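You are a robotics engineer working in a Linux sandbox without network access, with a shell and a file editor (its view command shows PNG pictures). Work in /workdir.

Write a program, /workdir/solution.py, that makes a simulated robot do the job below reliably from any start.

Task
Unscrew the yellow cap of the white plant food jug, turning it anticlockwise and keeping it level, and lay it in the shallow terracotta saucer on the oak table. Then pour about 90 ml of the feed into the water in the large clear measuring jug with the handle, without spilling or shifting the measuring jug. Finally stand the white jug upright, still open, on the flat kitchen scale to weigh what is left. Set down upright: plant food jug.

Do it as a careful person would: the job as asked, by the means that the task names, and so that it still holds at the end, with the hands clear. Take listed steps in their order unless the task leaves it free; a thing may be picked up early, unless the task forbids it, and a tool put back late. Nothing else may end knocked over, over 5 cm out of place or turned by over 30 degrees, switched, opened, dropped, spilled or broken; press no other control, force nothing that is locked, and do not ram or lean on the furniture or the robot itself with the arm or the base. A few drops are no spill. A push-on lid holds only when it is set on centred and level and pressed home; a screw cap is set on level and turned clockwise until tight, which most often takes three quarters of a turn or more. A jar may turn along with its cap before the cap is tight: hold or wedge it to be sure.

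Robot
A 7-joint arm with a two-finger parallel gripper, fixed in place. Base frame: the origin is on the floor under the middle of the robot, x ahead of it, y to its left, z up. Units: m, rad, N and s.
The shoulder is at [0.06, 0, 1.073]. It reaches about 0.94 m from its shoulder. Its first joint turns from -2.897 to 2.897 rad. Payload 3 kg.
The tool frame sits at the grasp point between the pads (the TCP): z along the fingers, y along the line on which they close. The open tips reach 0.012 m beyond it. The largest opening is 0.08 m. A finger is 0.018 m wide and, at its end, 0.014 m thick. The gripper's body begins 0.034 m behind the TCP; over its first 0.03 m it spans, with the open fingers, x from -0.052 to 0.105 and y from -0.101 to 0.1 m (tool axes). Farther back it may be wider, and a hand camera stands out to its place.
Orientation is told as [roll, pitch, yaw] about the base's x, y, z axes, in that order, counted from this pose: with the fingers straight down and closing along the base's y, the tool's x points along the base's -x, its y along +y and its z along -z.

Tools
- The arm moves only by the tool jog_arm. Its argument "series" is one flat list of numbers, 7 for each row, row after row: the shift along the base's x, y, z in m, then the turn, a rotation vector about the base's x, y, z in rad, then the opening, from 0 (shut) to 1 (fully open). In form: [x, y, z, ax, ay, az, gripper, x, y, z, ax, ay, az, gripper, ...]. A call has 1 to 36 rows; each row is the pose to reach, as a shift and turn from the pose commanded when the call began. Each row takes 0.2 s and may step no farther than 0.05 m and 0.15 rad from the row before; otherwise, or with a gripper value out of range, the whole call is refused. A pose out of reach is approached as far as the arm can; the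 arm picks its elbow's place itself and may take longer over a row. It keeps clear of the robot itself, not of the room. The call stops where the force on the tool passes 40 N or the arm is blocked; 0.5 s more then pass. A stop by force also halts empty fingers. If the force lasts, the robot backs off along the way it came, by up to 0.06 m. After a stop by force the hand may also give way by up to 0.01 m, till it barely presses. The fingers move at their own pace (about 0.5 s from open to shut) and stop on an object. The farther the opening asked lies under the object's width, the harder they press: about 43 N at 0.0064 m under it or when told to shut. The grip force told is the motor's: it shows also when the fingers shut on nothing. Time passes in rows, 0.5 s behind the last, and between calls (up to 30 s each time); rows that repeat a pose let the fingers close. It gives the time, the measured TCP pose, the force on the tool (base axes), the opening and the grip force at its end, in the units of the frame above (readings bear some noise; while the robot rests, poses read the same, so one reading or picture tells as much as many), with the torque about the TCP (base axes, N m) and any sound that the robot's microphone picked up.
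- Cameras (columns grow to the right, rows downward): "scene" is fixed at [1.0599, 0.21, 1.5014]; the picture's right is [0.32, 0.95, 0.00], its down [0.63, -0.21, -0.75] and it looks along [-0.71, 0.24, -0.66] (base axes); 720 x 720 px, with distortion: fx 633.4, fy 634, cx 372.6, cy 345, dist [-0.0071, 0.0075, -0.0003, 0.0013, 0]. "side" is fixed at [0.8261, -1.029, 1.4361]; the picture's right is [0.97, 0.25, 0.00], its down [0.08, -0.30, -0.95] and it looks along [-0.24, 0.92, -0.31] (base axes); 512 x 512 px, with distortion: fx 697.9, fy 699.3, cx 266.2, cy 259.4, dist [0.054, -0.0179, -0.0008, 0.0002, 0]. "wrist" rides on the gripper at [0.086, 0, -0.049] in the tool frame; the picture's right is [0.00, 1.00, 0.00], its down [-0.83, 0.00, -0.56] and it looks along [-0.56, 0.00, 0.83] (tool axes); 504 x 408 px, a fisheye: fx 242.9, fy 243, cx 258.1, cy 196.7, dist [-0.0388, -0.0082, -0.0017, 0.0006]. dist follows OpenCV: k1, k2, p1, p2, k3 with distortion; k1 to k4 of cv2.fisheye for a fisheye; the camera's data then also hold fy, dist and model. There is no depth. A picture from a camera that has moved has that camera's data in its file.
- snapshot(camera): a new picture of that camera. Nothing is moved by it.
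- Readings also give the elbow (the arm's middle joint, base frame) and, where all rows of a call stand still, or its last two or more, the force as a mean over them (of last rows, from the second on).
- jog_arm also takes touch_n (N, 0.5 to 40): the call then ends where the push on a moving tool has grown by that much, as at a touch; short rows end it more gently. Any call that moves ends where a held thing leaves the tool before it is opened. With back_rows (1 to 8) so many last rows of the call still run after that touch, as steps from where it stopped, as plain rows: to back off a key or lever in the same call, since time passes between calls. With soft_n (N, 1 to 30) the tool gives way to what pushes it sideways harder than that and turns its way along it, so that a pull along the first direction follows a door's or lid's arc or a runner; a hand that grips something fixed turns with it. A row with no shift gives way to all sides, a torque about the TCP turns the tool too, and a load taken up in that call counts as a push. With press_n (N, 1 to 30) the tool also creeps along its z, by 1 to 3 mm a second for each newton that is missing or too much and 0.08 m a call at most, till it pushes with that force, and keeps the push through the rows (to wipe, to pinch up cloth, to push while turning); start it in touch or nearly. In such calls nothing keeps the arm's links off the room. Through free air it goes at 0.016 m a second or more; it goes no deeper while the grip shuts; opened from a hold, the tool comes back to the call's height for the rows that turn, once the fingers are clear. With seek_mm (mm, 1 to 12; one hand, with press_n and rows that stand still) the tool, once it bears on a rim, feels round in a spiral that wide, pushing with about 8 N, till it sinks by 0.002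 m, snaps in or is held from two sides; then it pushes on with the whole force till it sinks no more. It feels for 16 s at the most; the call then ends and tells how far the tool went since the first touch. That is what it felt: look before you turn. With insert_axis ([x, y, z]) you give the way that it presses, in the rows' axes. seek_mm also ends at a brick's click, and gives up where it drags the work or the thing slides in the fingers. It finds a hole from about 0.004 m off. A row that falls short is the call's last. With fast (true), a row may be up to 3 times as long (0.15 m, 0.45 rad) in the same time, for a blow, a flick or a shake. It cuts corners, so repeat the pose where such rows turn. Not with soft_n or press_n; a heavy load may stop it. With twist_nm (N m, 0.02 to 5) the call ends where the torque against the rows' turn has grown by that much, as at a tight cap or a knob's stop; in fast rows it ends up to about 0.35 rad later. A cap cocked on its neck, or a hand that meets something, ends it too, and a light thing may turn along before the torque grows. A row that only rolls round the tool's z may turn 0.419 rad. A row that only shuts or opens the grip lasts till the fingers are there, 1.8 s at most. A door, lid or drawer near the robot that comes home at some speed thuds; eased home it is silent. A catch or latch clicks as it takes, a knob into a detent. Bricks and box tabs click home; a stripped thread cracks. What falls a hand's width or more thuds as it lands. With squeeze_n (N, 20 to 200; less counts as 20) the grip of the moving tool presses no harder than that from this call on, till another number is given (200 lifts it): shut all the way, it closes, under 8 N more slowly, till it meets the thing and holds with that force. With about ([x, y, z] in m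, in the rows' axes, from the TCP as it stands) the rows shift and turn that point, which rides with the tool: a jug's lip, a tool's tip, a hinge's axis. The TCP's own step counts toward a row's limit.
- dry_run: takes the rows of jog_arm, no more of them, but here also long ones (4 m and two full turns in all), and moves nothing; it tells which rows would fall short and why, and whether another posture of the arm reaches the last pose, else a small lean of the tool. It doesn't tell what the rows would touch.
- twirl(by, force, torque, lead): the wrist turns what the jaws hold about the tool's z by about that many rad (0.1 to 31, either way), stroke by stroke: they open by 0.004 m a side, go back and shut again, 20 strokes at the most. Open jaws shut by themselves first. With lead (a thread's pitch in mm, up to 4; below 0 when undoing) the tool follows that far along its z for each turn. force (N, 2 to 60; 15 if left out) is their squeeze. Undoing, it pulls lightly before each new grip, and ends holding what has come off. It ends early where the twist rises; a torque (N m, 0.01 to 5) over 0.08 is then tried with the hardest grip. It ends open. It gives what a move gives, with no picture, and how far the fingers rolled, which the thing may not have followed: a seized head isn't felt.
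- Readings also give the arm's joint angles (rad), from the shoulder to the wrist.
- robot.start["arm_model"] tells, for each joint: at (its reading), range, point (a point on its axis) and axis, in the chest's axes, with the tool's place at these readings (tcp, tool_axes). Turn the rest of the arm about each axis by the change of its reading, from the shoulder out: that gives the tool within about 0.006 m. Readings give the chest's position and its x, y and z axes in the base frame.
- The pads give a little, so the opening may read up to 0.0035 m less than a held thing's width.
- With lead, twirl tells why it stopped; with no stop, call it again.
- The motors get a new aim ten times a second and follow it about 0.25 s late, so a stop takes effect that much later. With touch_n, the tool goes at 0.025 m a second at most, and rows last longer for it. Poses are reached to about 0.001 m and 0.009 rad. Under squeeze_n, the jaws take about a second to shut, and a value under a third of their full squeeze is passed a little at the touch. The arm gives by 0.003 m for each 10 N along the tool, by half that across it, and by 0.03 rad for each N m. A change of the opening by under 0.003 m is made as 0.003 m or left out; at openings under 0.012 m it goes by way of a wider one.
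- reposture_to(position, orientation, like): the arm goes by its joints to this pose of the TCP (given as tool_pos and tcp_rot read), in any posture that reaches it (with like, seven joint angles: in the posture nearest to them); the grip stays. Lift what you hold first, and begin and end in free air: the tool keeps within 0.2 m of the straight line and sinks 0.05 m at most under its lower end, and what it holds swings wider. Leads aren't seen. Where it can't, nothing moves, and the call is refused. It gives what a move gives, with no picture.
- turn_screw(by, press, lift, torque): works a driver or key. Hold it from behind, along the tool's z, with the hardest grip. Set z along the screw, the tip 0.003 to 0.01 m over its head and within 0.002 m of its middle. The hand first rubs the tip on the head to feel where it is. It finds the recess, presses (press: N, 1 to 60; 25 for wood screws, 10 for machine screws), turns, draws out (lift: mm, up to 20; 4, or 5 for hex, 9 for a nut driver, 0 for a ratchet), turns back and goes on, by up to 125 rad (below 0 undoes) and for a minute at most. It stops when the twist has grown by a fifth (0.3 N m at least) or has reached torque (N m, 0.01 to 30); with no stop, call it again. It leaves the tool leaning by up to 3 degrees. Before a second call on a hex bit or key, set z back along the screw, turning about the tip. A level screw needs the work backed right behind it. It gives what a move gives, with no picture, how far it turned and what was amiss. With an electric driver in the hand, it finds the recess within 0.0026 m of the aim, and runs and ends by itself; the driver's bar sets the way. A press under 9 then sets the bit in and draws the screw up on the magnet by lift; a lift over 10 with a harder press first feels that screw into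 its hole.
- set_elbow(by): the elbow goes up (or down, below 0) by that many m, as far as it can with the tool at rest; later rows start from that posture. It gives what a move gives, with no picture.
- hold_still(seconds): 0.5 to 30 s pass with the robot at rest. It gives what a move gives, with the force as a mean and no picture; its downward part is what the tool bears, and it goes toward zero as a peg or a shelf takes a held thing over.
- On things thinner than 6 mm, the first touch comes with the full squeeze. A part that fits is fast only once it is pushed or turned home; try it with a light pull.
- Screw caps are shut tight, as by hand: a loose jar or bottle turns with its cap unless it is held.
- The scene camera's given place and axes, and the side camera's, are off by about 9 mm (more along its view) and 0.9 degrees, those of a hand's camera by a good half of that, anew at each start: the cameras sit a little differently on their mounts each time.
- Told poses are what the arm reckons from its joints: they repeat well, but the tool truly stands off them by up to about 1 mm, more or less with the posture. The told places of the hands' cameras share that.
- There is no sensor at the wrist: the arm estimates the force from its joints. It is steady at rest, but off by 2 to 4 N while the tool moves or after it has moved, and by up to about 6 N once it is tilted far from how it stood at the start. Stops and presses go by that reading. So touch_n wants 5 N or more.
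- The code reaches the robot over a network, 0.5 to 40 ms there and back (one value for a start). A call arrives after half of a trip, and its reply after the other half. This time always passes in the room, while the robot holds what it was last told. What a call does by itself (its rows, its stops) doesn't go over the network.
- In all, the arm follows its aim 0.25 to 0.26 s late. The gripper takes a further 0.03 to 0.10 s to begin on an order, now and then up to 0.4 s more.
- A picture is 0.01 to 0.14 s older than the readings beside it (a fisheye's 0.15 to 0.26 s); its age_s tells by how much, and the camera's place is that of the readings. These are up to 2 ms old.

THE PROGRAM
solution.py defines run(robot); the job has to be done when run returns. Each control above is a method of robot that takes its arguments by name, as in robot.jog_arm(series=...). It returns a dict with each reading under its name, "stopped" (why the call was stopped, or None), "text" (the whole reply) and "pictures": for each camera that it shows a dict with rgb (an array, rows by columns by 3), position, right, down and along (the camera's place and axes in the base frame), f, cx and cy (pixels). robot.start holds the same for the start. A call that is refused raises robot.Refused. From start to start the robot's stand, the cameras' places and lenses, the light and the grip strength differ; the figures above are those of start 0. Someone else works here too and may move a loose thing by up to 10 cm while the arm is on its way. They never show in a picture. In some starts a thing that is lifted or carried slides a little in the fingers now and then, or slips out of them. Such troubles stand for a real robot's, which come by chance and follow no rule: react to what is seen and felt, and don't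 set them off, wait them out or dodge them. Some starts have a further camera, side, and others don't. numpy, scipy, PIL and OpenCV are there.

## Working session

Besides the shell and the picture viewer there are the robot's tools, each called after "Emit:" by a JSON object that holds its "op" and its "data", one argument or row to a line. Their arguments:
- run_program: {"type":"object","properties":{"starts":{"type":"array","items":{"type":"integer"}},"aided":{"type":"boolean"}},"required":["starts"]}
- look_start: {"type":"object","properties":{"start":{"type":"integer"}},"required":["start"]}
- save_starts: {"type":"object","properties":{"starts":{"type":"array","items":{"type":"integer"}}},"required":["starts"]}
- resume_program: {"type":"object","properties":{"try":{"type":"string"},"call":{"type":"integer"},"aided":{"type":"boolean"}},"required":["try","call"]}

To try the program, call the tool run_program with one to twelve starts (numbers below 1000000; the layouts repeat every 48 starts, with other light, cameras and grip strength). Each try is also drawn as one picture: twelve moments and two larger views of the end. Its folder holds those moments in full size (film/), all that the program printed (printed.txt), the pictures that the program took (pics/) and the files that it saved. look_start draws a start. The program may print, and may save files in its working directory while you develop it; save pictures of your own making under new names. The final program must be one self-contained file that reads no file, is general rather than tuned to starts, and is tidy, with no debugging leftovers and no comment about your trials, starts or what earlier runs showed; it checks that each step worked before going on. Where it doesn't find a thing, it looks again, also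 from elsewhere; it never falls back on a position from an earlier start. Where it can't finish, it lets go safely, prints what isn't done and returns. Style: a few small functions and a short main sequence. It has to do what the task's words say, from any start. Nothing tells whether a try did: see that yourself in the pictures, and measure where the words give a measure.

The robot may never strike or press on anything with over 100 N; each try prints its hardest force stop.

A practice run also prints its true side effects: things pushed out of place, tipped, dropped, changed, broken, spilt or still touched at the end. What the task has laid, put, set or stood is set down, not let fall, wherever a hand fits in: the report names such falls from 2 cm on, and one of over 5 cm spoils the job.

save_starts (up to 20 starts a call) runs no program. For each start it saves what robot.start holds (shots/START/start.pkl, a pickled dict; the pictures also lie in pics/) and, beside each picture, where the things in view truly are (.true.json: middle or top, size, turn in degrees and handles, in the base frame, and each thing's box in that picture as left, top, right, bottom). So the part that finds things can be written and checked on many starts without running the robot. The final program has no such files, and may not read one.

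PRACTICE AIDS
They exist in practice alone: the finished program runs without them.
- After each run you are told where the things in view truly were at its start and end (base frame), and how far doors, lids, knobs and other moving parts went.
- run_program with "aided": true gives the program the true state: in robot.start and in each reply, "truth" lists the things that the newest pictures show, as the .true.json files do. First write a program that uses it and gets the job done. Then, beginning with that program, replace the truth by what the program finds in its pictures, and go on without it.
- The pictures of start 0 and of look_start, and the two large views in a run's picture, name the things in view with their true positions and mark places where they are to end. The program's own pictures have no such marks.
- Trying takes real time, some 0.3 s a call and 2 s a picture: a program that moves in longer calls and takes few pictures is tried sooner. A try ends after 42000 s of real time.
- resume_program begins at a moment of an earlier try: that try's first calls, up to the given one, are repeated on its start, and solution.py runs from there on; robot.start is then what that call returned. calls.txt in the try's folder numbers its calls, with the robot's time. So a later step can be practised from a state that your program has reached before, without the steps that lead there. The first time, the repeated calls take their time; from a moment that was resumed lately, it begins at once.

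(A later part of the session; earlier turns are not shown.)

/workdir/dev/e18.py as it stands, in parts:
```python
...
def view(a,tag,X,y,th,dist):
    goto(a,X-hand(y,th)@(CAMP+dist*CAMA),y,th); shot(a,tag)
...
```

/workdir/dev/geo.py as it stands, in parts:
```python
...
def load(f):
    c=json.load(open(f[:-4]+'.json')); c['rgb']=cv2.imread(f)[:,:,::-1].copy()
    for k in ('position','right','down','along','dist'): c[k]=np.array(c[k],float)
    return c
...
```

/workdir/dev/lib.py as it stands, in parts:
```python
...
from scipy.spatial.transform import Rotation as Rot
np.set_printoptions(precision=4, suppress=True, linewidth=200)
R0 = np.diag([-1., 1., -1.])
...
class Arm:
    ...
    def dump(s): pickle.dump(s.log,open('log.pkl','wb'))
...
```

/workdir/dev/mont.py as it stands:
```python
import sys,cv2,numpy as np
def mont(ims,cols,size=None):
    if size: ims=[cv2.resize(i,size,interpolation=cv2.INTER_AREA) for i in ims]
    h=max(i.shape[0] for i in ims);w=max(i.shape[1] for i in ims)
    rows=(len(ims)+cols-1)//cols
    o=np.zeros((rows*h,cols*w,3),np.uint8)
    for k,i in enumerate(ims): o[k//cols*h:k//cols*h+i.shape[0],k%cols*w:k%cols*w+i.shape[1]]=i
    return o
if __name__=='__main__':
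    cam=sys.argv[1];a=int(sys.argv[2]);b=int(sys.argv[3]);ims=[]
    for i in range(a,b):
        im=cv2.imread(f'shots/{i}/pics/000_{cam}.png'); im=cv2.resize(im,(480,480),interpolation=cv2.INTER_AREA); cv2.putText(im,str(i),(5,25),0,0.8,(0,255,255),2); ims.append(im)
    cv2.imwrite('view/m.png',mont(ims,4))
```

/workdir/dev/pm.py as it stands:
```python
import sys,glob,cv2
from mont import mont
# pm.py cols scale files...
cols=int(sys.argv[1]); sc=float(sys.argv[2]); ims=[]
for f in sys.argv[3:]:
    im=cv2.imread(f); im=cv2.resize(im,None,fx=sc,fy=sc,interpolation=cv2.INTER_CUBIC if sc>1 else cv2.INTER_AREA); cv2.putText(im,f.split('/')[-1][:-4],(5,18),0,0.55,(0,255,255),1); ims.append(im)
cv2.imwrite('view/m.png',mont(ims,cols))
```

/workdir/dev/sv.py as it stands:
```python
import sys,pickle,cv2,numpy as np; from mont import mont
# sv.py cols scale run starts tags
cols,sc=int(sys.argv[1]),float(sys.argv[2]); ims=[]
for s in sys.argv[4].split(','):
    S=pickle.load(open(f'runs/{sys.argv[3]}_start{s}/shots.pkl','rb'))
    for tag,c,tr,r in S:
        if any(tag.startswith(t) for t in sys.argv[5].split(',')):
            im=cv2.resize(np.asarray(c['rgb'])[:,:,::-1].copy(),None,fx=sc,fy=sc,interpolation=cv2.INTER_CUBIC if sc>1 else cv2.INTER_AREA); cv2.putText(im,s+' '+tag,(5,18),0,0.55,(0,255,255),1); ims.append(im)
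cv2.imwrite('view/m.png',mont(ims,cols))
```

Emit:
{"op": "resume_program", "data": {
  "try": "021_start3",
  "call": 68,
  "aided": true
}}

```text
start 3: the program ran to its end; ended at 128 s after 17 calls; force stops 0; side effects: none; picture: runs/022_start3/film.png
truly, at the start (base frame, m): plant food jug middle [0.424, 0.566, 0.845], turned -45.0 degrees; measuring jug middle [0.199, 0.778, 0.792], turned 85.0 degrees; kitchen scale pan top [0.628, 0.416, 0.738], turned -45.0 degrees; lid middle [0.424, 0.566, 0.931], turned -45.0 degrees; kitchen scale tare button middle [0.593, 0.303, 0.739], slid to -0.0 (shut 0.0, open 0.002); right work glove middle [0.442, 0.582, 0.744], turned -38.0 degrees; left work glove middle [0.407, 0.555, 0.728], turned -45.0 degrees
truly, at the end (base frame, m): plant food jug middle [0.726, 0.237, 0.813], turned -176.0 degrees; measuring jug middle [0.199, 0.778, 0.792], turned 85.0 degrees; kitchen scale pan top [0.628, 0.416, 0.738], turned -45.0 degrees; lid middle [0.551, 0.738, 0.739], turned 170.0 degrees; plant saucer middle [0.547, 0.758, 0.734], turned -41.0 degrees; wooden dibber middle [0.506, 0.673, 0.726], turned -45.0 degrees; teaspoon middle [0.474, 0.841, 0.727], turned 40.0 degrees; leaf cutting middle [0.425, 0.869, 0.723], turned 52.0 degrees; leaf cutting middle [0.473, 0.899, 0.723], turned -98.0 degrees; right work glove middle [0.442, 0.582, 0.744], turned -38.0 degrees; grit dish middle [0.658, 0.898, 0.743], turned -45.0 degrees; left work glove middle [0.408, 0.555, 0.728], turned -45.0 degrees; leaf cutting middle [0.374, 0.869, 0.723], turned -28.0 degrees; leaf cutting middle [0.425, 0.92, 0.723], turned 152.0 degrees; leaf cutting middle [0.459, 0.953, 0.723], turned 12.0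 degrees; bare-root green succulent middle [0.315, 0.953, 0.727], turned -40.0 degrees
truly, parts that move: kitchen scale tare button slides from 0 (shut) to 2 (open) mm: -0 at the start, -0 to -0 on the way, -0 at the end
start    0.0669 0.0 [-0.2, 1.7, -2.4] lid in tool [ 0.0007 -0.0095  0.0018] 35 -162.0
wait     0.0669 0.0 [-0.2, 1.8, -2.4] lid in tool [ 0.0007 -0.0096  0.0018] 35 -162.0
soft     0.0474 20.7 [0.3, 0.0, -1.9] lid in tool [ 0.0008 -0.0004  0.0013] 35 -162.0
0.64     0.0513 0.0 [0.3, 0.0, -1.7] lid in tool [ 0.0009 -0.0017  0.0015] 35 -162.0
0.7      0.0564 0.0 [0.3, 0.0, -1.8] lid in tool [ 0.0007 -0.0041  0.0015] 35 -162.0
open     0.0681 0.1 [0.2, 1.3, -1.0] lid in tool [ 0.001  -0.0103  0.0021] 35 -162.0
full     0.0789 0.0 [1.0, 0.6, 1.0] lid in tool [ 0.0009 -0.016   0.0024] 35 -162.0
press    0.0794 0.1 [1.2, 2.4, 11.6] lid in tool [ 0.0004 -0.0165  0.0021] 36 -162.0
push y   0.0798 0.0 [-5.2, 6.1, 11.5] lid in tool [ 0.0005 -0.0162  0.0009] 36 -162.0
pull y   0.0794 0.1 [5.7, -2.9, 9.2] lid in tool [0.0077 0.0148 0.0181] 0 165.0
twist    0.0798 0.0 [2.4, -0.2, 2.2] lid in tool [0.0015 0.0122 0.0119] 0 171.0
twist    0.0798 0.0 [-0.6, 0.0, 0.6] lid in tool [0.0044 0.0113 0.0125] 0 170.0
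up       0.08 0.0 [-0.9, -0.8, -2.4] lid in tool [-0.0036  0.0107  0.0241] 0 170.0
```

```bash
cd /workdir; python dev/pm.py 4 0.9 runs/022_start3/pics/*wrist.png
```

```text
(no output)
```

View /workdir/view/m.png

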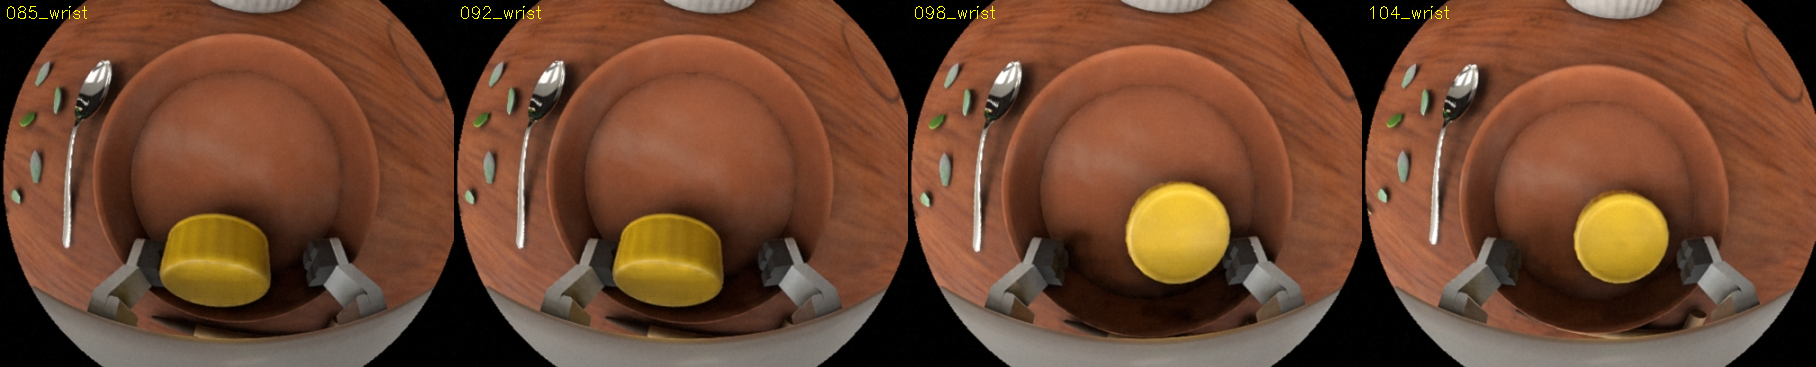

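```bash
cd /workdir; python dev/sv.py 5 0.75 021 2 survey,park,cap0,cap1,cap2,cap3,cap4,saucer0,saucer1,saucer2,mj0,mj1,mj2,mouth,side0,side1,side2,held1
```

```text
(no output)
```

View /workdir/view/m.png

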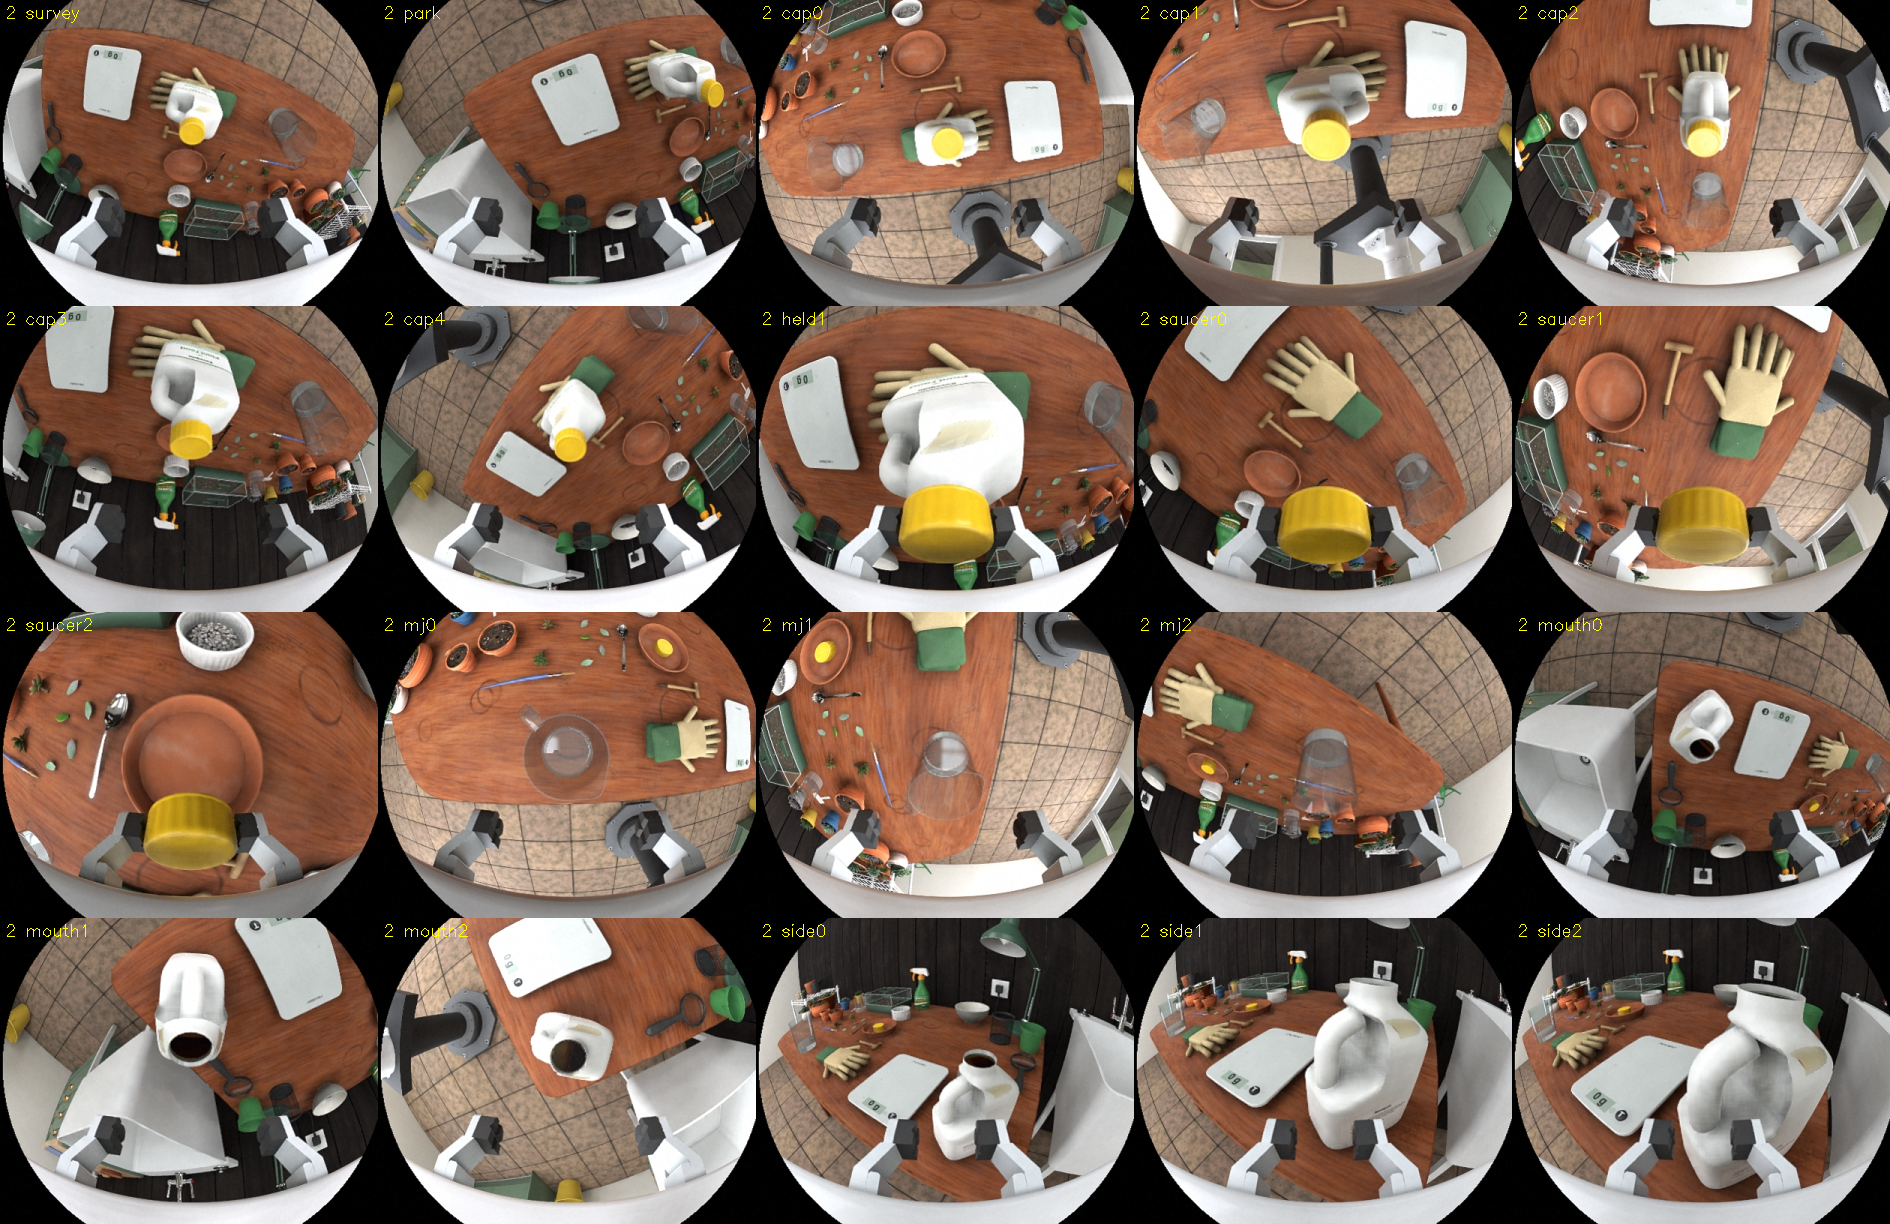

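```bash
cd /workdir; cat > dev/vis.py <<'EOF'
import cv2
import numpy as np
from scipy.optimize import least_squares
from scipy.spatial.transform import Rotation

TABLE_Z = 0.72
CAP_RADIUS, CAP_HEIGHT = 0.024, 0.022
UP = np.array([0.0, 0.0, 1.0])


def unit(angle):
    return np.stack([np.cos(angle), np.sin(angle), np.zeros_like(angle)], -1)


def at(point, z):
    return np.array([point[0], point[1], z])


def circle(centre, radius, count=72):
    return centre + radius * unit(np.linspace(0, 2 * np.pi, count, endpoint=False))


class View:
    """A picture with its camera model. `fix` corrects the camera's told place and axes."""

    def __init__(self, picture, fix=np.zeros(6)):
        self.picture = picture
        self.rgb = np.asarray(picture["rgb"], np.float32)
        told = np.array([picture[key] for key in ("right", "down", "along")], float)
        self.position = np.array(picture["position"]) + fix[:3] @ told
        self.axes = Rotation.from_rotvec(fix[3:]).as_matrix() @ told
        self.focus = np.array([picture["f"], picture["fy"]])
        self.middle = np.array([picture["cx"], picture["cy"]])
        self.fisheye = picture["model"] == "fisheye"
        self.terms = [1.0] + list(picture["dist"][:4 if self.fisheye else 2])

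    def bend(self, angle):
        """Distance from the picture's middle, in focal lengths, of a ray this far off the axis."""
        r = angle if self.fisheye else np.tan(np.minimum(angle, 1.0))
        return r * np.polyval(self.terms[::-1], r * r)

    def project(self, points):
        q = (points - self.position) @ self.axes.T
        side = np.hypot(q[..., 0], q[..., 1]) + 1e-12
        return q[..., :2] * (self.bend(np.arctan2(side, q[..., 2])) / side)[..., None] * self.focus + self.middle

    def ray(self, pixel):
        q = (np.asarray(pixel) - self.middle) / self.focus
        side = np.hypot(*q) + 1e-12
        angles = np.linspace(0, 1.5 if self.fisheye else 1.0, 600)
        angle = np.interp(side, self.bend(angles), angles)
        return np.append(q / side * np.sin(angle), np.cos(angle)) @ self.axes

    def on_level(self, pixel, z):
        ray = self.ray(pixel)
        return self.position + ray * (z - self.position[2]) / min(ray[2], -0.05)

    def sample(self, image, points):
        pixels = self.project(points).astype(np.float32)
        return cv2.remap(image, pixels[..., 0], pixels[..., 1], cv2.INTER_LINEAR)

    def yellow(self):
        r, g, b = cv2.split(cv2.GaussianBlur(self.rgb, (0, 0), 0.7))
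        return (np.minimum(r, g) - b) / (np.maximum(r, g) + 25) * (r > 0.9 * g) * (g > 0.62 * r)

    def white(self):
        low, high = self.rgb.min(2), self.rgb.max(2)
        return np.clip((low / (high + 20) - 0.5) / 0.22, 0, 1)


def blobs(mask, least):
    """Outlines of the mask's patches that cover at least so many pixels."""
    outlines = cv2.findContours(mask.astype(np.uint8), cv2.RETR_EXTERNAL, cv2.CHAIN_APPROX_NONE)[0]
    return [o[:, 0].astype(np.float32) for o in outlines if cv2.contourArea(cv2.convexHull(o)) >= least]


FAN = unit(np.linspace(0, 2 * np.pi, 16, endpoint=False))[:, :2]


def extents(pixels):
    return (pixels @ FAN.T).max(0)


def cap_extents(view, top):
    return extents(view.project(np.vstack([circle(top, CAP_RADIUS - 0.0015), circle(top - 0.002 * UP, CAP_RADIUS),
                                           circle(top - CAP_HEIGHT * UP, CAP_RADIUS)])))


def cap_outline(view, top):
    """The yellow patch that best suits a cap about there, or None."""
    big = cv2.resize(view.yellow(), None, fx=3, fy=3, interpolation=cv2.INTER_CUBIC)
    expected = cap_extents(view, top)
    width = (expected[0] + expected[8])
    found = [extents((o - 1) / 3) for o in blobs(big > 0.42, 2.5 * width ** 2)]
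    found = [e for e in found if e[0] + e[8] < 1.6 * width and np.abs(e - expected).max() < 2.5 * width]
    return min(found, key=lambda e: np.abs(e - expected).max(), default=None)


def fit_cap(pictures, top, fix, calibrate):
    """The middle of the cap's top, the camera's correction, and the misfit in pixels."""
    outlines = [cap_outline(View(p, fix), top) for p in pictures]
    seen = [(View(p), o) for p, o in zip(pictures, outlines) if o is not None]
    if len(seen) < len(pictures):
        return None, fix, np.inf
    spread = np.repeat([0.007, 0.009], 3) * (1 if calibrate else 1e-3)

    def misfit(x):
        gaps = [cap_extents(View(v.picture, x[3:9]), x[:3]) + x[9] - o for v, o in seen]
        return np.concatenate(gaps + [0.5 * (x[3:9] - fix) / spread, [x[9] / 0.5]])

    best = least_squares(misfit, np.r_[top, fix, 0], loss="soft_l1", f_scale=0.5, x_scale=[0.001] * 9 + [1])
    return best.x[:3], best.x[3:9], np.sqrt(np.mean(best.fun[:-7] ** 2))
EOF
cat > dev/data.py <<'EOF'
import pickle,glob,numpy as np
np.set_printoptions(precision=4,suppress=True,linewidth=200)
def runs(n='021'):
    for d in sorted(glob.glob(f'runs/{n}_*')):
        yield d.split('start')[1],{t:(c,tr,r) for t,c,tr,r in pickle.load(open(d+'/shots.pkl','rb'))}
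EOF
cat > dev/t1.py <<'EOF'
from vis import *; from data import *; import time
F={}
for s,S in runs():
    T=np.array(S['cap4'][1]['lid']['centre'])+[0,0,0.011]; t0=time.time()
    top,fix,e=fit_cap([S['cap%d'%k][0] for k in range(5)],T+[0.01,-0.01,0.005],np.zeros(6),True); F[s]=fix
    t2,_,e2=fit_cap([S['cap5'][0]],T,fix,False)
    t3,_,e3=fit_cap([S['held0'][0]],T,fix,False)
    print(s,(top-T)*1e3 if top is not None else None,fix*1e3,round(e,2),(t2-T)*1e3,round(e2,2),(t3-T)*1e3,round(e3,2),round(time.time()-t0,1))
pickle.dump(F,open('dev/fix.pkl','wb'))
EOF
sed -i 's/precision=4/precision=1/' dev/data.py; python dev/t1.py
```

```text
0 [-1.5  0.1 -1.1] [ -1.8  -1.6 -22.4  13.2 -20.9   3.8] 1.28 [-6.7  1.1  6.4] 0.63 [-10.1   1.7  13.3] 0.95 0.3
1 [ 0.8 -1.6  1.1] [  9.4   2.3 -11.8   2.6   4.    4.9] 1.37 [-1.9  0.6  6. ] 0.94 [-2.4  1.5  7.7] 0.84 0.2
1006 None [0. 0. 0. 0. 0. 0.] inf [-1.7  0.6 -2.1] 0.72 [-3.5  0.8  0.7] 1.13 0.1
137 [ 0.4 -1.2 -2.7] [ -3.2 -13.7 -15.6  46.2  -9.3  -1. ] 4.23 [-11.6   1.8  11.1] 0.61 [-18.2   2.7  15.7] 1.21 0.2
16 [-0.6 -1.1 -1.8] [ 4.6 -1.7 -5.4 30.4  2.6  4.4] 1.31 [-4.8  0.8  3.4] 0.68 [-7.7  1.8  4.6] 0.7 0.2
2 None [0. 0. 0. 0. 0. 0.] inf [-0.5 -1.6 -3.4] 0.63 [ 0.  -2.6 -1.9] 0.77 0.1
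29 None [0. 0. 0. 0. 0. 0.] inf [  6.8  -2.6 -12.1] 0.49 [ 5.8 -3.  -8.8] 0.84 0.1
3 [ 0.2 -0.2 -0.5] [  0.1  -0.7 -19.5  18.9  10.8   2.8] 1.49 [-7.2  3.7 11.4] 0.56 [-8.8  3.  13.4] 0.94 0.2
5023 None [0. 0. 0. 0. 0. 0.] inf [4.2 1.9 0.6] 0.52 [2.7 0.9 2.7] 1.02 0.1
77778 [ 0.2 -0.7  1.3] [ -3.7  -1.5 -12.3   4.6  -2.9   0.6] 1.27 [-4.6  1.2 11. ] 0.65 [-4.3 -0.4 11.4] 1.14 0.2
9 [ 0.2 -1.3  1.2] [  4.1   7.7 -17.   -9.2  -6.1  -1.3] 1.27 [-2.3 -0.1 12.6] 0.75 [-3.4 -1.1 14.5] 0.94 0.2
912345 [0.1 0.6 5. ] [  5.4   4.2 -18.6  -3.1   2.7  -0.7] 1.14 [-0.9  2.5 12.3] 0.61 [-0.7  3.  12.9] 0.91 0.2
```

```bash
cd /workdir; cat > dev/t2.py <<'EOF'
from vis import *; from data import *; from mont import mont
ims=[]
for s,S in runs():
    if s not in ('2','137','29','0'): continue
    T=np.array(S['cap4'][1]['lid']['centre'])+[0,0,0.011]
    for k in range(6):
        v=View(S['cap%d'%k][0]); u=v.project(T).astype(int); y=v.yellow()
        im=np.hstack([v.rgb[u[1]-55:u[1]+55,u[0]-55:u[0]+55,::-1],np.dstack([y[u[1]-55:u[1]+55,u[0]-55:u[0]+55].clip(0,1)*255]*3)]).astype(np.uint8)
        ims.append(cv2.resize(im,None,fx=1.4,fy=1.4,interpolation=cv2.INTER_CUBIC))
        if k==0: print(s,[S['cap%d'%k][0]['age_s'] for k in range(6)])
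cv2.imwrite('view/m.png',mont(ims,6))
EOF
python dev/t2.py
```

```text
0 [0.255, 0.255, 0.259, 0.229, 0.256, 0.255]
137 [0.26, 0.248, 0.26, 0.239, 0.261, 0.238]
2 [0.219, 0.206, 0.225, 0.211, 0.23, 0.209]
29 [0.188, 0.195, 0.203, 0.188, 0.21, 0.217]
```

View /workdir/view/m.png

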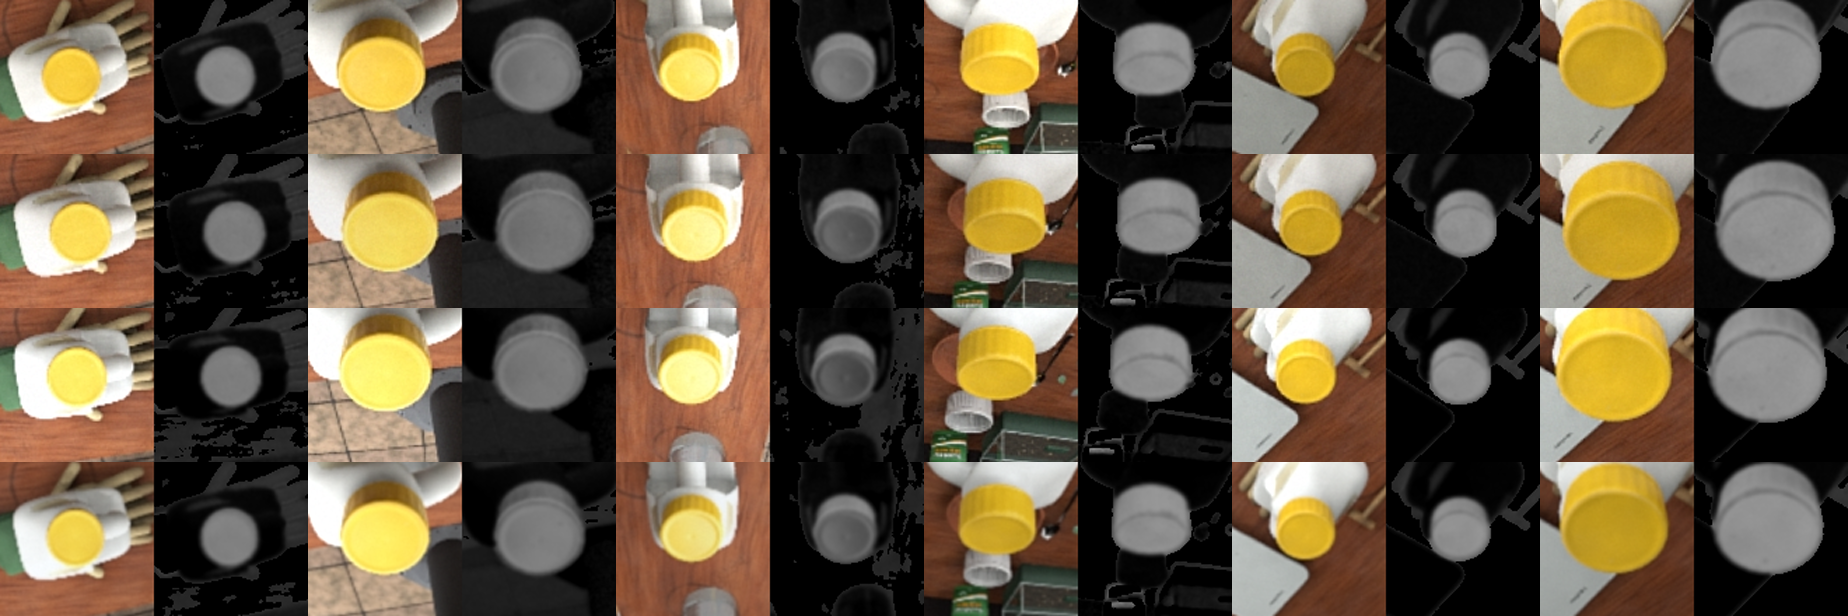

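```bash
cd /workdir; sed -i 's/big > 0.42/big > 0.28/' dev/vis.py; python dev/t1.py; cat >> dev/vis.py <<'EOF'


def plan_view(view, image, centre, size, step):
    """The image as seen from straight above on the centre's level, and the points that its cells stand for."""
    offsets = np.arange(-size, size + step / 2, step)
    points = centre + np.stack([*np.meshgrid(offsets, offsets), np.zeros((len(offsets),) * 2)], -1)
    return view.sample(image, points), points
EOF
cat > dev/t3.py <<'EOF'
from vis import *; from data import *; from mont import mont
F=pickle.load(open('dev/fix.pkl','rb')); ims=[]
for s,S in runs():
    if s not in ('2','137','29','0'): continue
    tr=S['mj0'][1]
    for tag,name,z in (('cap0','plant saucer',0.748),('saucer1','plant saucer',0.748),('saucer2','plant saucer',0.748),('cap0','measuring jug',0.73),('mj0','measuring jug',0.75),('mj0','measuring jug',0.865),('mj1','measuring jug',0.865)):
        v=View(S[tag][0],F[s]); C=at(S[tag][1].get(name,tr[name])['centre'],z); im,_=plan_view(v,v.rgb,C,0.13,0.001); im=im[::-1,:,::-1].astype(np.uint8).copy(); cv2.circle(im,(130,130),1,(0,255,0),-1); ims.append(im)
cv2.imwrite('view/m.png',mont(ims,7))
EOF
python dev/t3.py
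```

```text
0 [-1.2  0.1  0.8] [ -2.2  -0.5  -8.7   9.4 -23.2   2.5] 0.74 [-1.4 -0.4 -1.2] 0.55 [-4.2 -0.2  4. ] 0.52 0.2
1 [ 0.9 -1.2  0.9] [ 8.1  2.4 -3.1 -1.   0.8  3.1] 0.95 [ 0.  -0.5  2. ] 0.69 [-0.4  0.1  2.3] 0.49 0.2
1006 [-1.2  0.5  0.9] [ 1.4  1.3  0.3 10.1  2.8 -1.2] 0.88 [-1.5  1.5  2.4] 0.62 [-3.8  2.   3.8] 0.98 0.2
137 [-0.  -0.5  2.2] [ -4.8  -1.4   3.5   4.9 -17.5   0.3] 0.97 [ 2.3 -1.4  0.6] 0.36 [-0.9 -1.1  4.3] 0.95 0.2
16 [-0.8 -1.  -1.1] [ 4.2 -1.1  3.7 27.   1.6  1.5] 0.69 [-1.5 -0.  -1.7] 0.45 [-4.6  1.1 -1.1] 1.22 0.2
2 [ 0.8 -0.5  4.2] [ -1.1   8.4  -6.   -5.2 -15.5  -1.7] 0.91 [ 0.6 -0.5  8.5] 0.49 [ 1.3 -2.4  9.1] 0.66 0.2
29 [-0.2 -1.3  0.3] [  0.1  -2.3  -9.9  15.1 -10.8  -2.7] 0.95 [-1.4  0.6  0.5] 0.64 [-3.4 -0.3  1.9] 0.64 0.2
3 [ 0.3 -0.1  0.6] [-0.1  3.4 -0.9  1.4 10.  -2.1] 0.7 [1.7 1.5 0.3] 0.51 [1.8 0.4 0.6] 0.73 0.2
5023 [-0.1  0.3  0.2] [-3.3 -4.1  1.5  7.2 -8.3  2.7] 0.71 [0.  0.1 0.6] 0.47 [-2.4 -1.   1.7] 0.86 0.2
77778 [ 0.3 -0.7  2.4] [-3.6  0.4 -0.7 -3.2 -4.2 -2.5] 0.73 [0.3 0.  4.4] 0.42 [ 1.2 -1.8  3.4] 1.05 0.2
9 [ 0.5 -0.9  2.1] [  2.4   7.3  -2.9  -9.9 -13.   -3.4] 1.07 [ 2.5 -1.5  4.3] 0.58 [ 1.5 -3.2  4.4] 0.98 0.2
912345 [0.1 0.8 4.6] [ 4.   3.8 -7.7 -4.6 -2.3 -4.8] 0.93 [2.3 1.2 5.7] 0.52 [2.4 1.4 5.4] 0.88 0.2
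```

View /workdir/view/m.png

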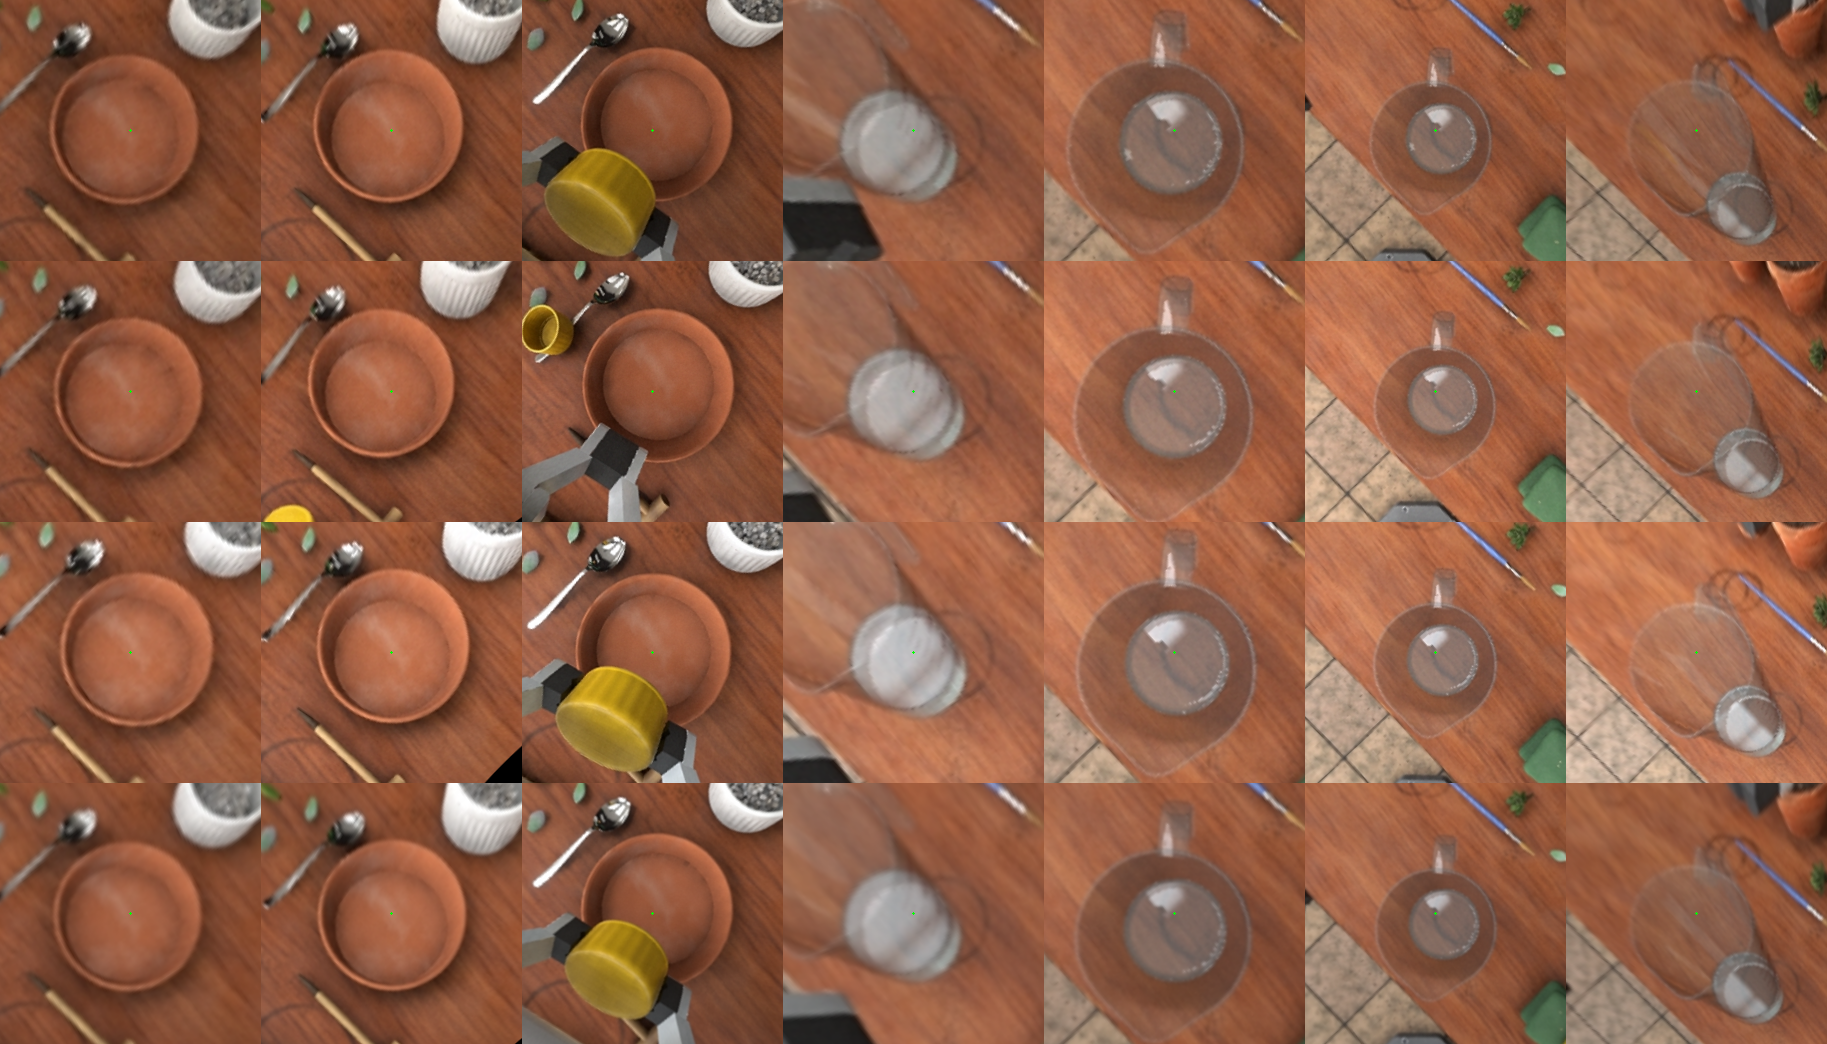

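```bash
cd /workdir; python - <<'EOF'
s=open('dev/vis.py').read()
s=s[:s.index('\n\ndef plan_view')]
s+='''

def plan_grid(centre, size, step):
    offsets = np.arange(-size, size + step / 2, step)
    return centre + np.stack([*np.meshgrid(offsets, offsets), np.zeros((len(offsets),) * 2)], -1)


def ring_map(view, grid, radius, z):
    """For each cell of the grid, how well the edges on level z form a circle round it."""
    step = grid[0, 1, 0] - grid[0, 0, 0]
    plan = np.log(view.sample(cv2.GaussianBlur(view.rgb, (0, 0), 0.7), grid * [1, 1, 0] + z * UP) + 15)
    gy, gx = np.gradient(cv2.GaussianBlur(plan, (0, 0), 0.6), step, axis=(0, 1))
    weight = 1 / ((gx * gx + gy * gy).sum(2) + 200)
    x, y, _ = plan_grid(np.zeros(3), step * np.ceil(radius / step + 4), step).T
    ring = np.exp(-((np.hypot(x, y) - radius) / max(0.0025, step)) ** 2)
    kernel = (ring / ring.sum() * np.exp(2j * np.arctan2(y, x))).T
    return (cv2.filter2D((gx * gx - gy * gy).sum(2) * weight, -1, kernel.real)
            + cv2.filter2D(2 * (gx * gy).sum(2) * weight, -1, kernel.imag))


def redness(view, grid, blur):
    """How red the things at the grid's cells look, where 1 is the table's wood."""
    r, g, _ = cv2.split(view.sample(view.rgb, grid))
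    red = (r - g) / (r + 15)
    return cv2.GaussianBlur(red / np.median(red[red > 0.25]), (0, 0), blur / (grid[0, 1, 0] - grid[0, 0, 0]))


def peak(score, grid, least):
    best = np.unravel_index(np.argmax(score), score.shape)
    return grid[best] if score[best] > least else None


def saucer_map(view, near, size):
    grid = plan_grid(at(near, TABLE_Z + 0.008), size, 0.002)
    rings = ring_map(view, grid, 0.074, TABLE_Z + 0.028) + 0.5 * ring_map(view, grid, 0.056, TABLE_Z + 0.009)
    return rings * (redness(view, grid, 0.025) > 0.7), grid


def beaker_map(view, near, size):
    grid = plan_grid(at(near, TABLE_Z + 0.015), size, 0.002)
    rings = ring_map(view, grid, 0.06, TABLE_Z + 0.145) + ring_map(view, grid, 0.051, TABLE_Z + 0.03)
    return rings * (redness(view, grid, 0.015) < 0.8) * (redness(view, grid, 0.08) > 0.45), grid


def find_scale(view, near):
    """The middle of the pan: it lies a little off the middle of the white slab, away from the display."""
    step = 0.002
    grid = plan_grid(at(near, TABLE_Z + 0.018), 0.5, step)
    white = cv2.morphologyEx(view.sample(view.white(), grid), cv2.MORPH_OPEN, np.ones((5, 5)))
    for outline in blobs(white > 0.5, 0.025 / step ** 2):
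        middle, sides, angle = cv2.minAreaRect(outline)
        if abs(min(sides) * step - 0.17) < 0.025 and abs(max(sides) * step - 0.22) < 0.025:
            middle = grid[0, 0] + np.append(middle, 0) * step
            length = unit(np.radians(angle + (90 if sides[0] < sides[1] else 0)))
            strip = np.linspace(-0.06, 0.06, 40)[:, None] * np.cross(UP, length) + np.linspace(-0.015, 0.015, 9)[:, None, None] * length
            ends = [view.sample(view.rgb, middle + strip + side * 0.085 * length).std((0, 1)).sum() for side in (1, -1)]
            return middle + length * (-0.017 if ends[0] > ends[1] else 0.017)
    return None


def slab(x0, x1, half, z, corner=0.016):
    """The outline of a level rectangle with round corners."""
    return np.vstack([circle(np.array([x, y, z]), corner, 16)
                      for x in (x0 + corner, x1 - corner) for y in (corner - half, half - corner)])


def ball(x, z, radius=0.012):
    return np.vstack([circle(np.array([x, 0, z + radius * np.sin(a)]), radius * np.cos(a), 12) for a in (-1.2, -0.6, 0, 0.6, 1.2)])


# The jug as convex parts: x leads from the handle to the front, z up from the foot.
JUG_PARTS = [np.vstack(part) for part in (
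    (slab(-0.059, 0.059, 0.0415, 0.004), slab(-0.059, 0.059, 0.0415, 0.082)),
    (slab(-0.012, 0.059, 0.0415, 0.08), slab(-0.012, 0.059, 0.0415, 0.125), circle(0.16 * UP, 0.023)),
    (circle(0.16 * UP, 0.0215), circle(0.187 * UP, 0.0215)),
    (ball(-0.045, 0.085), ball(-0.045, 0.12)), (ball(-0.045, 0.12), ball(-0.036, 0.137)), (ball(-0.036, 0.137), ball(-0.015, 0.15)))]


def jug_mask(view, foot, heading):
    mask = np.zeros(view.rgb.shape[:2], np.uint8)
    axes = np.array([unit(heading), unit(heading + np.pi / 2), UP])
    for part in JUG_PARTS:
        corners = cv2.convexHull(np.round(16 * view.project(foot + part @ axes)).astype(np.int32))
        cv2.fillConvexPoly(mask, corners, 255, cv2.LINE_AA, 4)
    return mask.astype(np.float32) / 255


def jug_heading(views, foot, headings):
    """Which of the headings puts the jug's outline best on the white edges in the views."""
    whites = [np.maximum(v.white(), v.yellow() > 0.4) for v in views]
    edges = [cv2.GaussianBlur(w, (0, 0), 1) - cv2.GaussianBlur(w, (0, 0), 3) for w in whites]
    scores = [sum((jug_mask(v, foot, h) * e).sum() for v, e in zip(views, edges)) for h in headings]
    return headings[np.argmax(scores)], np.array(scores)
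'''
open('dev/vis.py','w').write(s)
EOF
cat > dev/t4.py <<'EOF'
from vis import *; from data import *; from mont import mont; import time
F=pickle.load(open('dev/fix.pkl','rb')); ims=[]
def two(score,grid,T):
    b=np.unravel_index(np.argmax(score),score.shape); far=np.linalg.norm((grid-T)[...,:2],axis=-1)>0.04
    return '%s %.2f/%.2f'%(((grid[b]-T)[:2]*1e3).round(),score[b],score[far].max())
for s,S in runs():
    if 'mj0' not in S: continue
    tr=S['cap4'][1]; V={k:View(S[k][0],F[s]) for k in S if S[k][0]['model']=='fisheye'}; J=np.array(tr['lid']['centre']); t0=time.time()
    Sa=np.array(tr['plant saucer']['centre']); M=np.array(tr['measuring jug']['centre'])-0.01*unit(np.radians(85)); P=np.array(tr['kitchen scale pan']['top'])
    print(s,'S',[two(*saucer_map(V[k],J,0.45),Sa) for k in ('cap0','saucer1','saucer2')],'M',[two(*beaker_map(V[k],J,0.5),M) for k in ('cap0','mj0','mj1')],[None if (p:=find_scale(V[k],J)) is None else ((p-P)[:2]*1e3).round() for k in ('cap0','park','mouth0')])
    out=[]
    for tags,t in ((['cap0','cap1','cap2','cap3','cap4'],'cap4'),(['held1'],'held1'),(['mouth0','mouth1','mouth2'],'mouth0'),(['side0','side1'],'side0')):
        j=S[t][1]['plant food jug']; h=np.radians(j['yaw']+180); hs=h+np.radians(np.arange(-90,270,2.0)); foot=at(j['centre'],j['foot_top_z'][0])
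        b,sc=jug_heading([V[k] for k in tags],foot,hs); out.append('%.0f %.0f/%.0f'%(np.degrees(b-h),sc.max(),sc[abs(hs-b)>0.4].max()))
    print('    heading',out,round(time.time()-t0,1))
    if s in('0','2'):
        for k in ('cap3','held1','mouth1','side1'):
            j=S[k][1]['plant food jug']; m=jug_mask(V[k],at(j['centre'],j['foot_top_z'][0]),np.radians(j['yaw']+180)); im=V[k].rgb[:,:,::-1].astype(np.uint8).copy()
            cv2.drawContours(im,cv2.findContours((m>0.5).astype(np.uint8),cv2.RETR_LIST,cv2.CHAIN_APPROX_NONE)[0],-1,(0,255,0),1); ims.append(im[:330,50:450])
cv2.imwrite('view/m.png',mont(ims,4))
EOF
python dev/t4.py | sed 's/array//g'
```

```text
0 S ['[-8.  0.] 1.14/0.40', '[-4.  6.] 1.10/0.37', '[6. 8.] 0.93/0.49'] M ['[-8. -8.] 0.95/0.90', '[-2. -2.] 1.55/0.66', '[-4. -0.] 1.09/0.69'] [([ 5., -1.]), ([3., 3.]), ([-5.,  4.])]
    heading ['2 741/424', '-2 246/109', '0 485/296', '0 389/284'] 2.1
1006 S ['[-6.  3.] 1.11/0.36', '[4. 5.] 1.16/0.39', '[2. 3.] 0.82/0.44'] M ['[-12.   2.] 1.04/0.86', '[-0. -4.] 1.57/0.78', '[-4.  2.] 1.24/0.82'] [([-1.,  0.]), ([-1., -0.]), ([5., 1.])]
    heading ['0 731/391', '2 166/120', '-2 487/264', '0 398/277'] 2.2
137 S ['[ 0. -4.] 1.12/0.37', '[-10.   8.] 1.10/0.47', '[8. 8.] 1.07/0.49'] M ['[-2. -6.] 0.98/0.81', '[ 2. -6.] 1.58/0.77', '[-4. -0.] 1.18/0.70'] [([ 4., -7.]), ([1., 1.]), ([-8.,  4.])]
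    heading ['0 800/422', '0 253/126', '0 461/282', '-2 343/242'] 2.0
16 S ['[-8. -4.] 1.13/0.43', '[-2.  0.] 1.11/0.38', '[2. 6.] 0.77/0.45'] M ['[-10.  -2.] 1.05/0.78', '[-0. -6.] 1.49/0.74', '[-4. -0.] 1.19/0.61'] [([-7.,  0.]), ([ 3., -2.]), ([2., 0.])]
    heading ['2 757/441', '0 257/148', '4 403/235', '4 390/255'] 2.0
2 S ['[7. 7.] 1.04/0.37', '[3. 9.] 1.15/0.38', '[3. 3.] 0.82/0.39'] M ['[-0. -2.] 0.99/0.79', '[ 2. -2.] 1.55/0.65', '[-4. -0.] 1.17/0.61'] [([10., -6.]), ([-4., -1.]), ([-5., -1.])]
    heading ['0 685/366', '-4 135/103', '0 506/284', '-10 256/230'] 2.0
29 S ['[-4. -2.] 1.16/0.41', '[ 0. -2.] 1.16/0.42', '[6. 6.] 0.81/0.44'] M ['[-6. -6.] 0.95/0.87', '[ 2. -8.] 1.58/0.68', '[-4. -0.] 1.18/0.77'] [([ 1., -4.]), ([1., 1.]), ([-1.,  2.])]
    heading ['0 766/435', '-2 205/116', '0 480/272', '-2 355/254'] 2.0
3 S ['[-1.  3.] 1.09/0.36', '[-1. -1.] 1.14/0.39', '[3. 3.] 0.93/0.43'] M ['[-4. -0.] 1.01/0.87', '[ 4. -4.] 1.40/0.70', '[-0. -0.] 0.89/0.71'] [([-0.,  2.]), ([-3., -3.]), ([-2., -4.])]
    heading ['0 824/496', '0 261/129', '0 472/306', '4 252/207'] 1.9
9 S ['[ 3. -1.] 1.11/0.41', '[-1. -1.] 1.16/0.41', '[1. 1.] 0.87/0.40'] M ['[ 2. -4.] 0.89/0.87', '[ 6. -6.] 1.50/0.68', '[-2. -4.] 0.89/0.72'] [([ 4., -5.]), ([-4.,  2.]), ([-6.,  1.])]
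    heading ['0 696/403', '-2 218/105', '0 509/287', '-70 196/183'] 1.9
912345 S ['[1. 7.] 1.08/0.36', '[3. 7.] 1.15/0.37', '[-1. -1.] 0.94/0.37'] M ['[-4.  2.] 1.00/0.87', '[ 4. -4.] 1.54/0.68', '[-0. -2.] 1.14/0.67'] [([4., 1.]), ([ 1., -0.]), ([1., 1.])]
    heading ['0 750/395', '2 191/118', '0 498/274', '0 386/281'] 1.9
```

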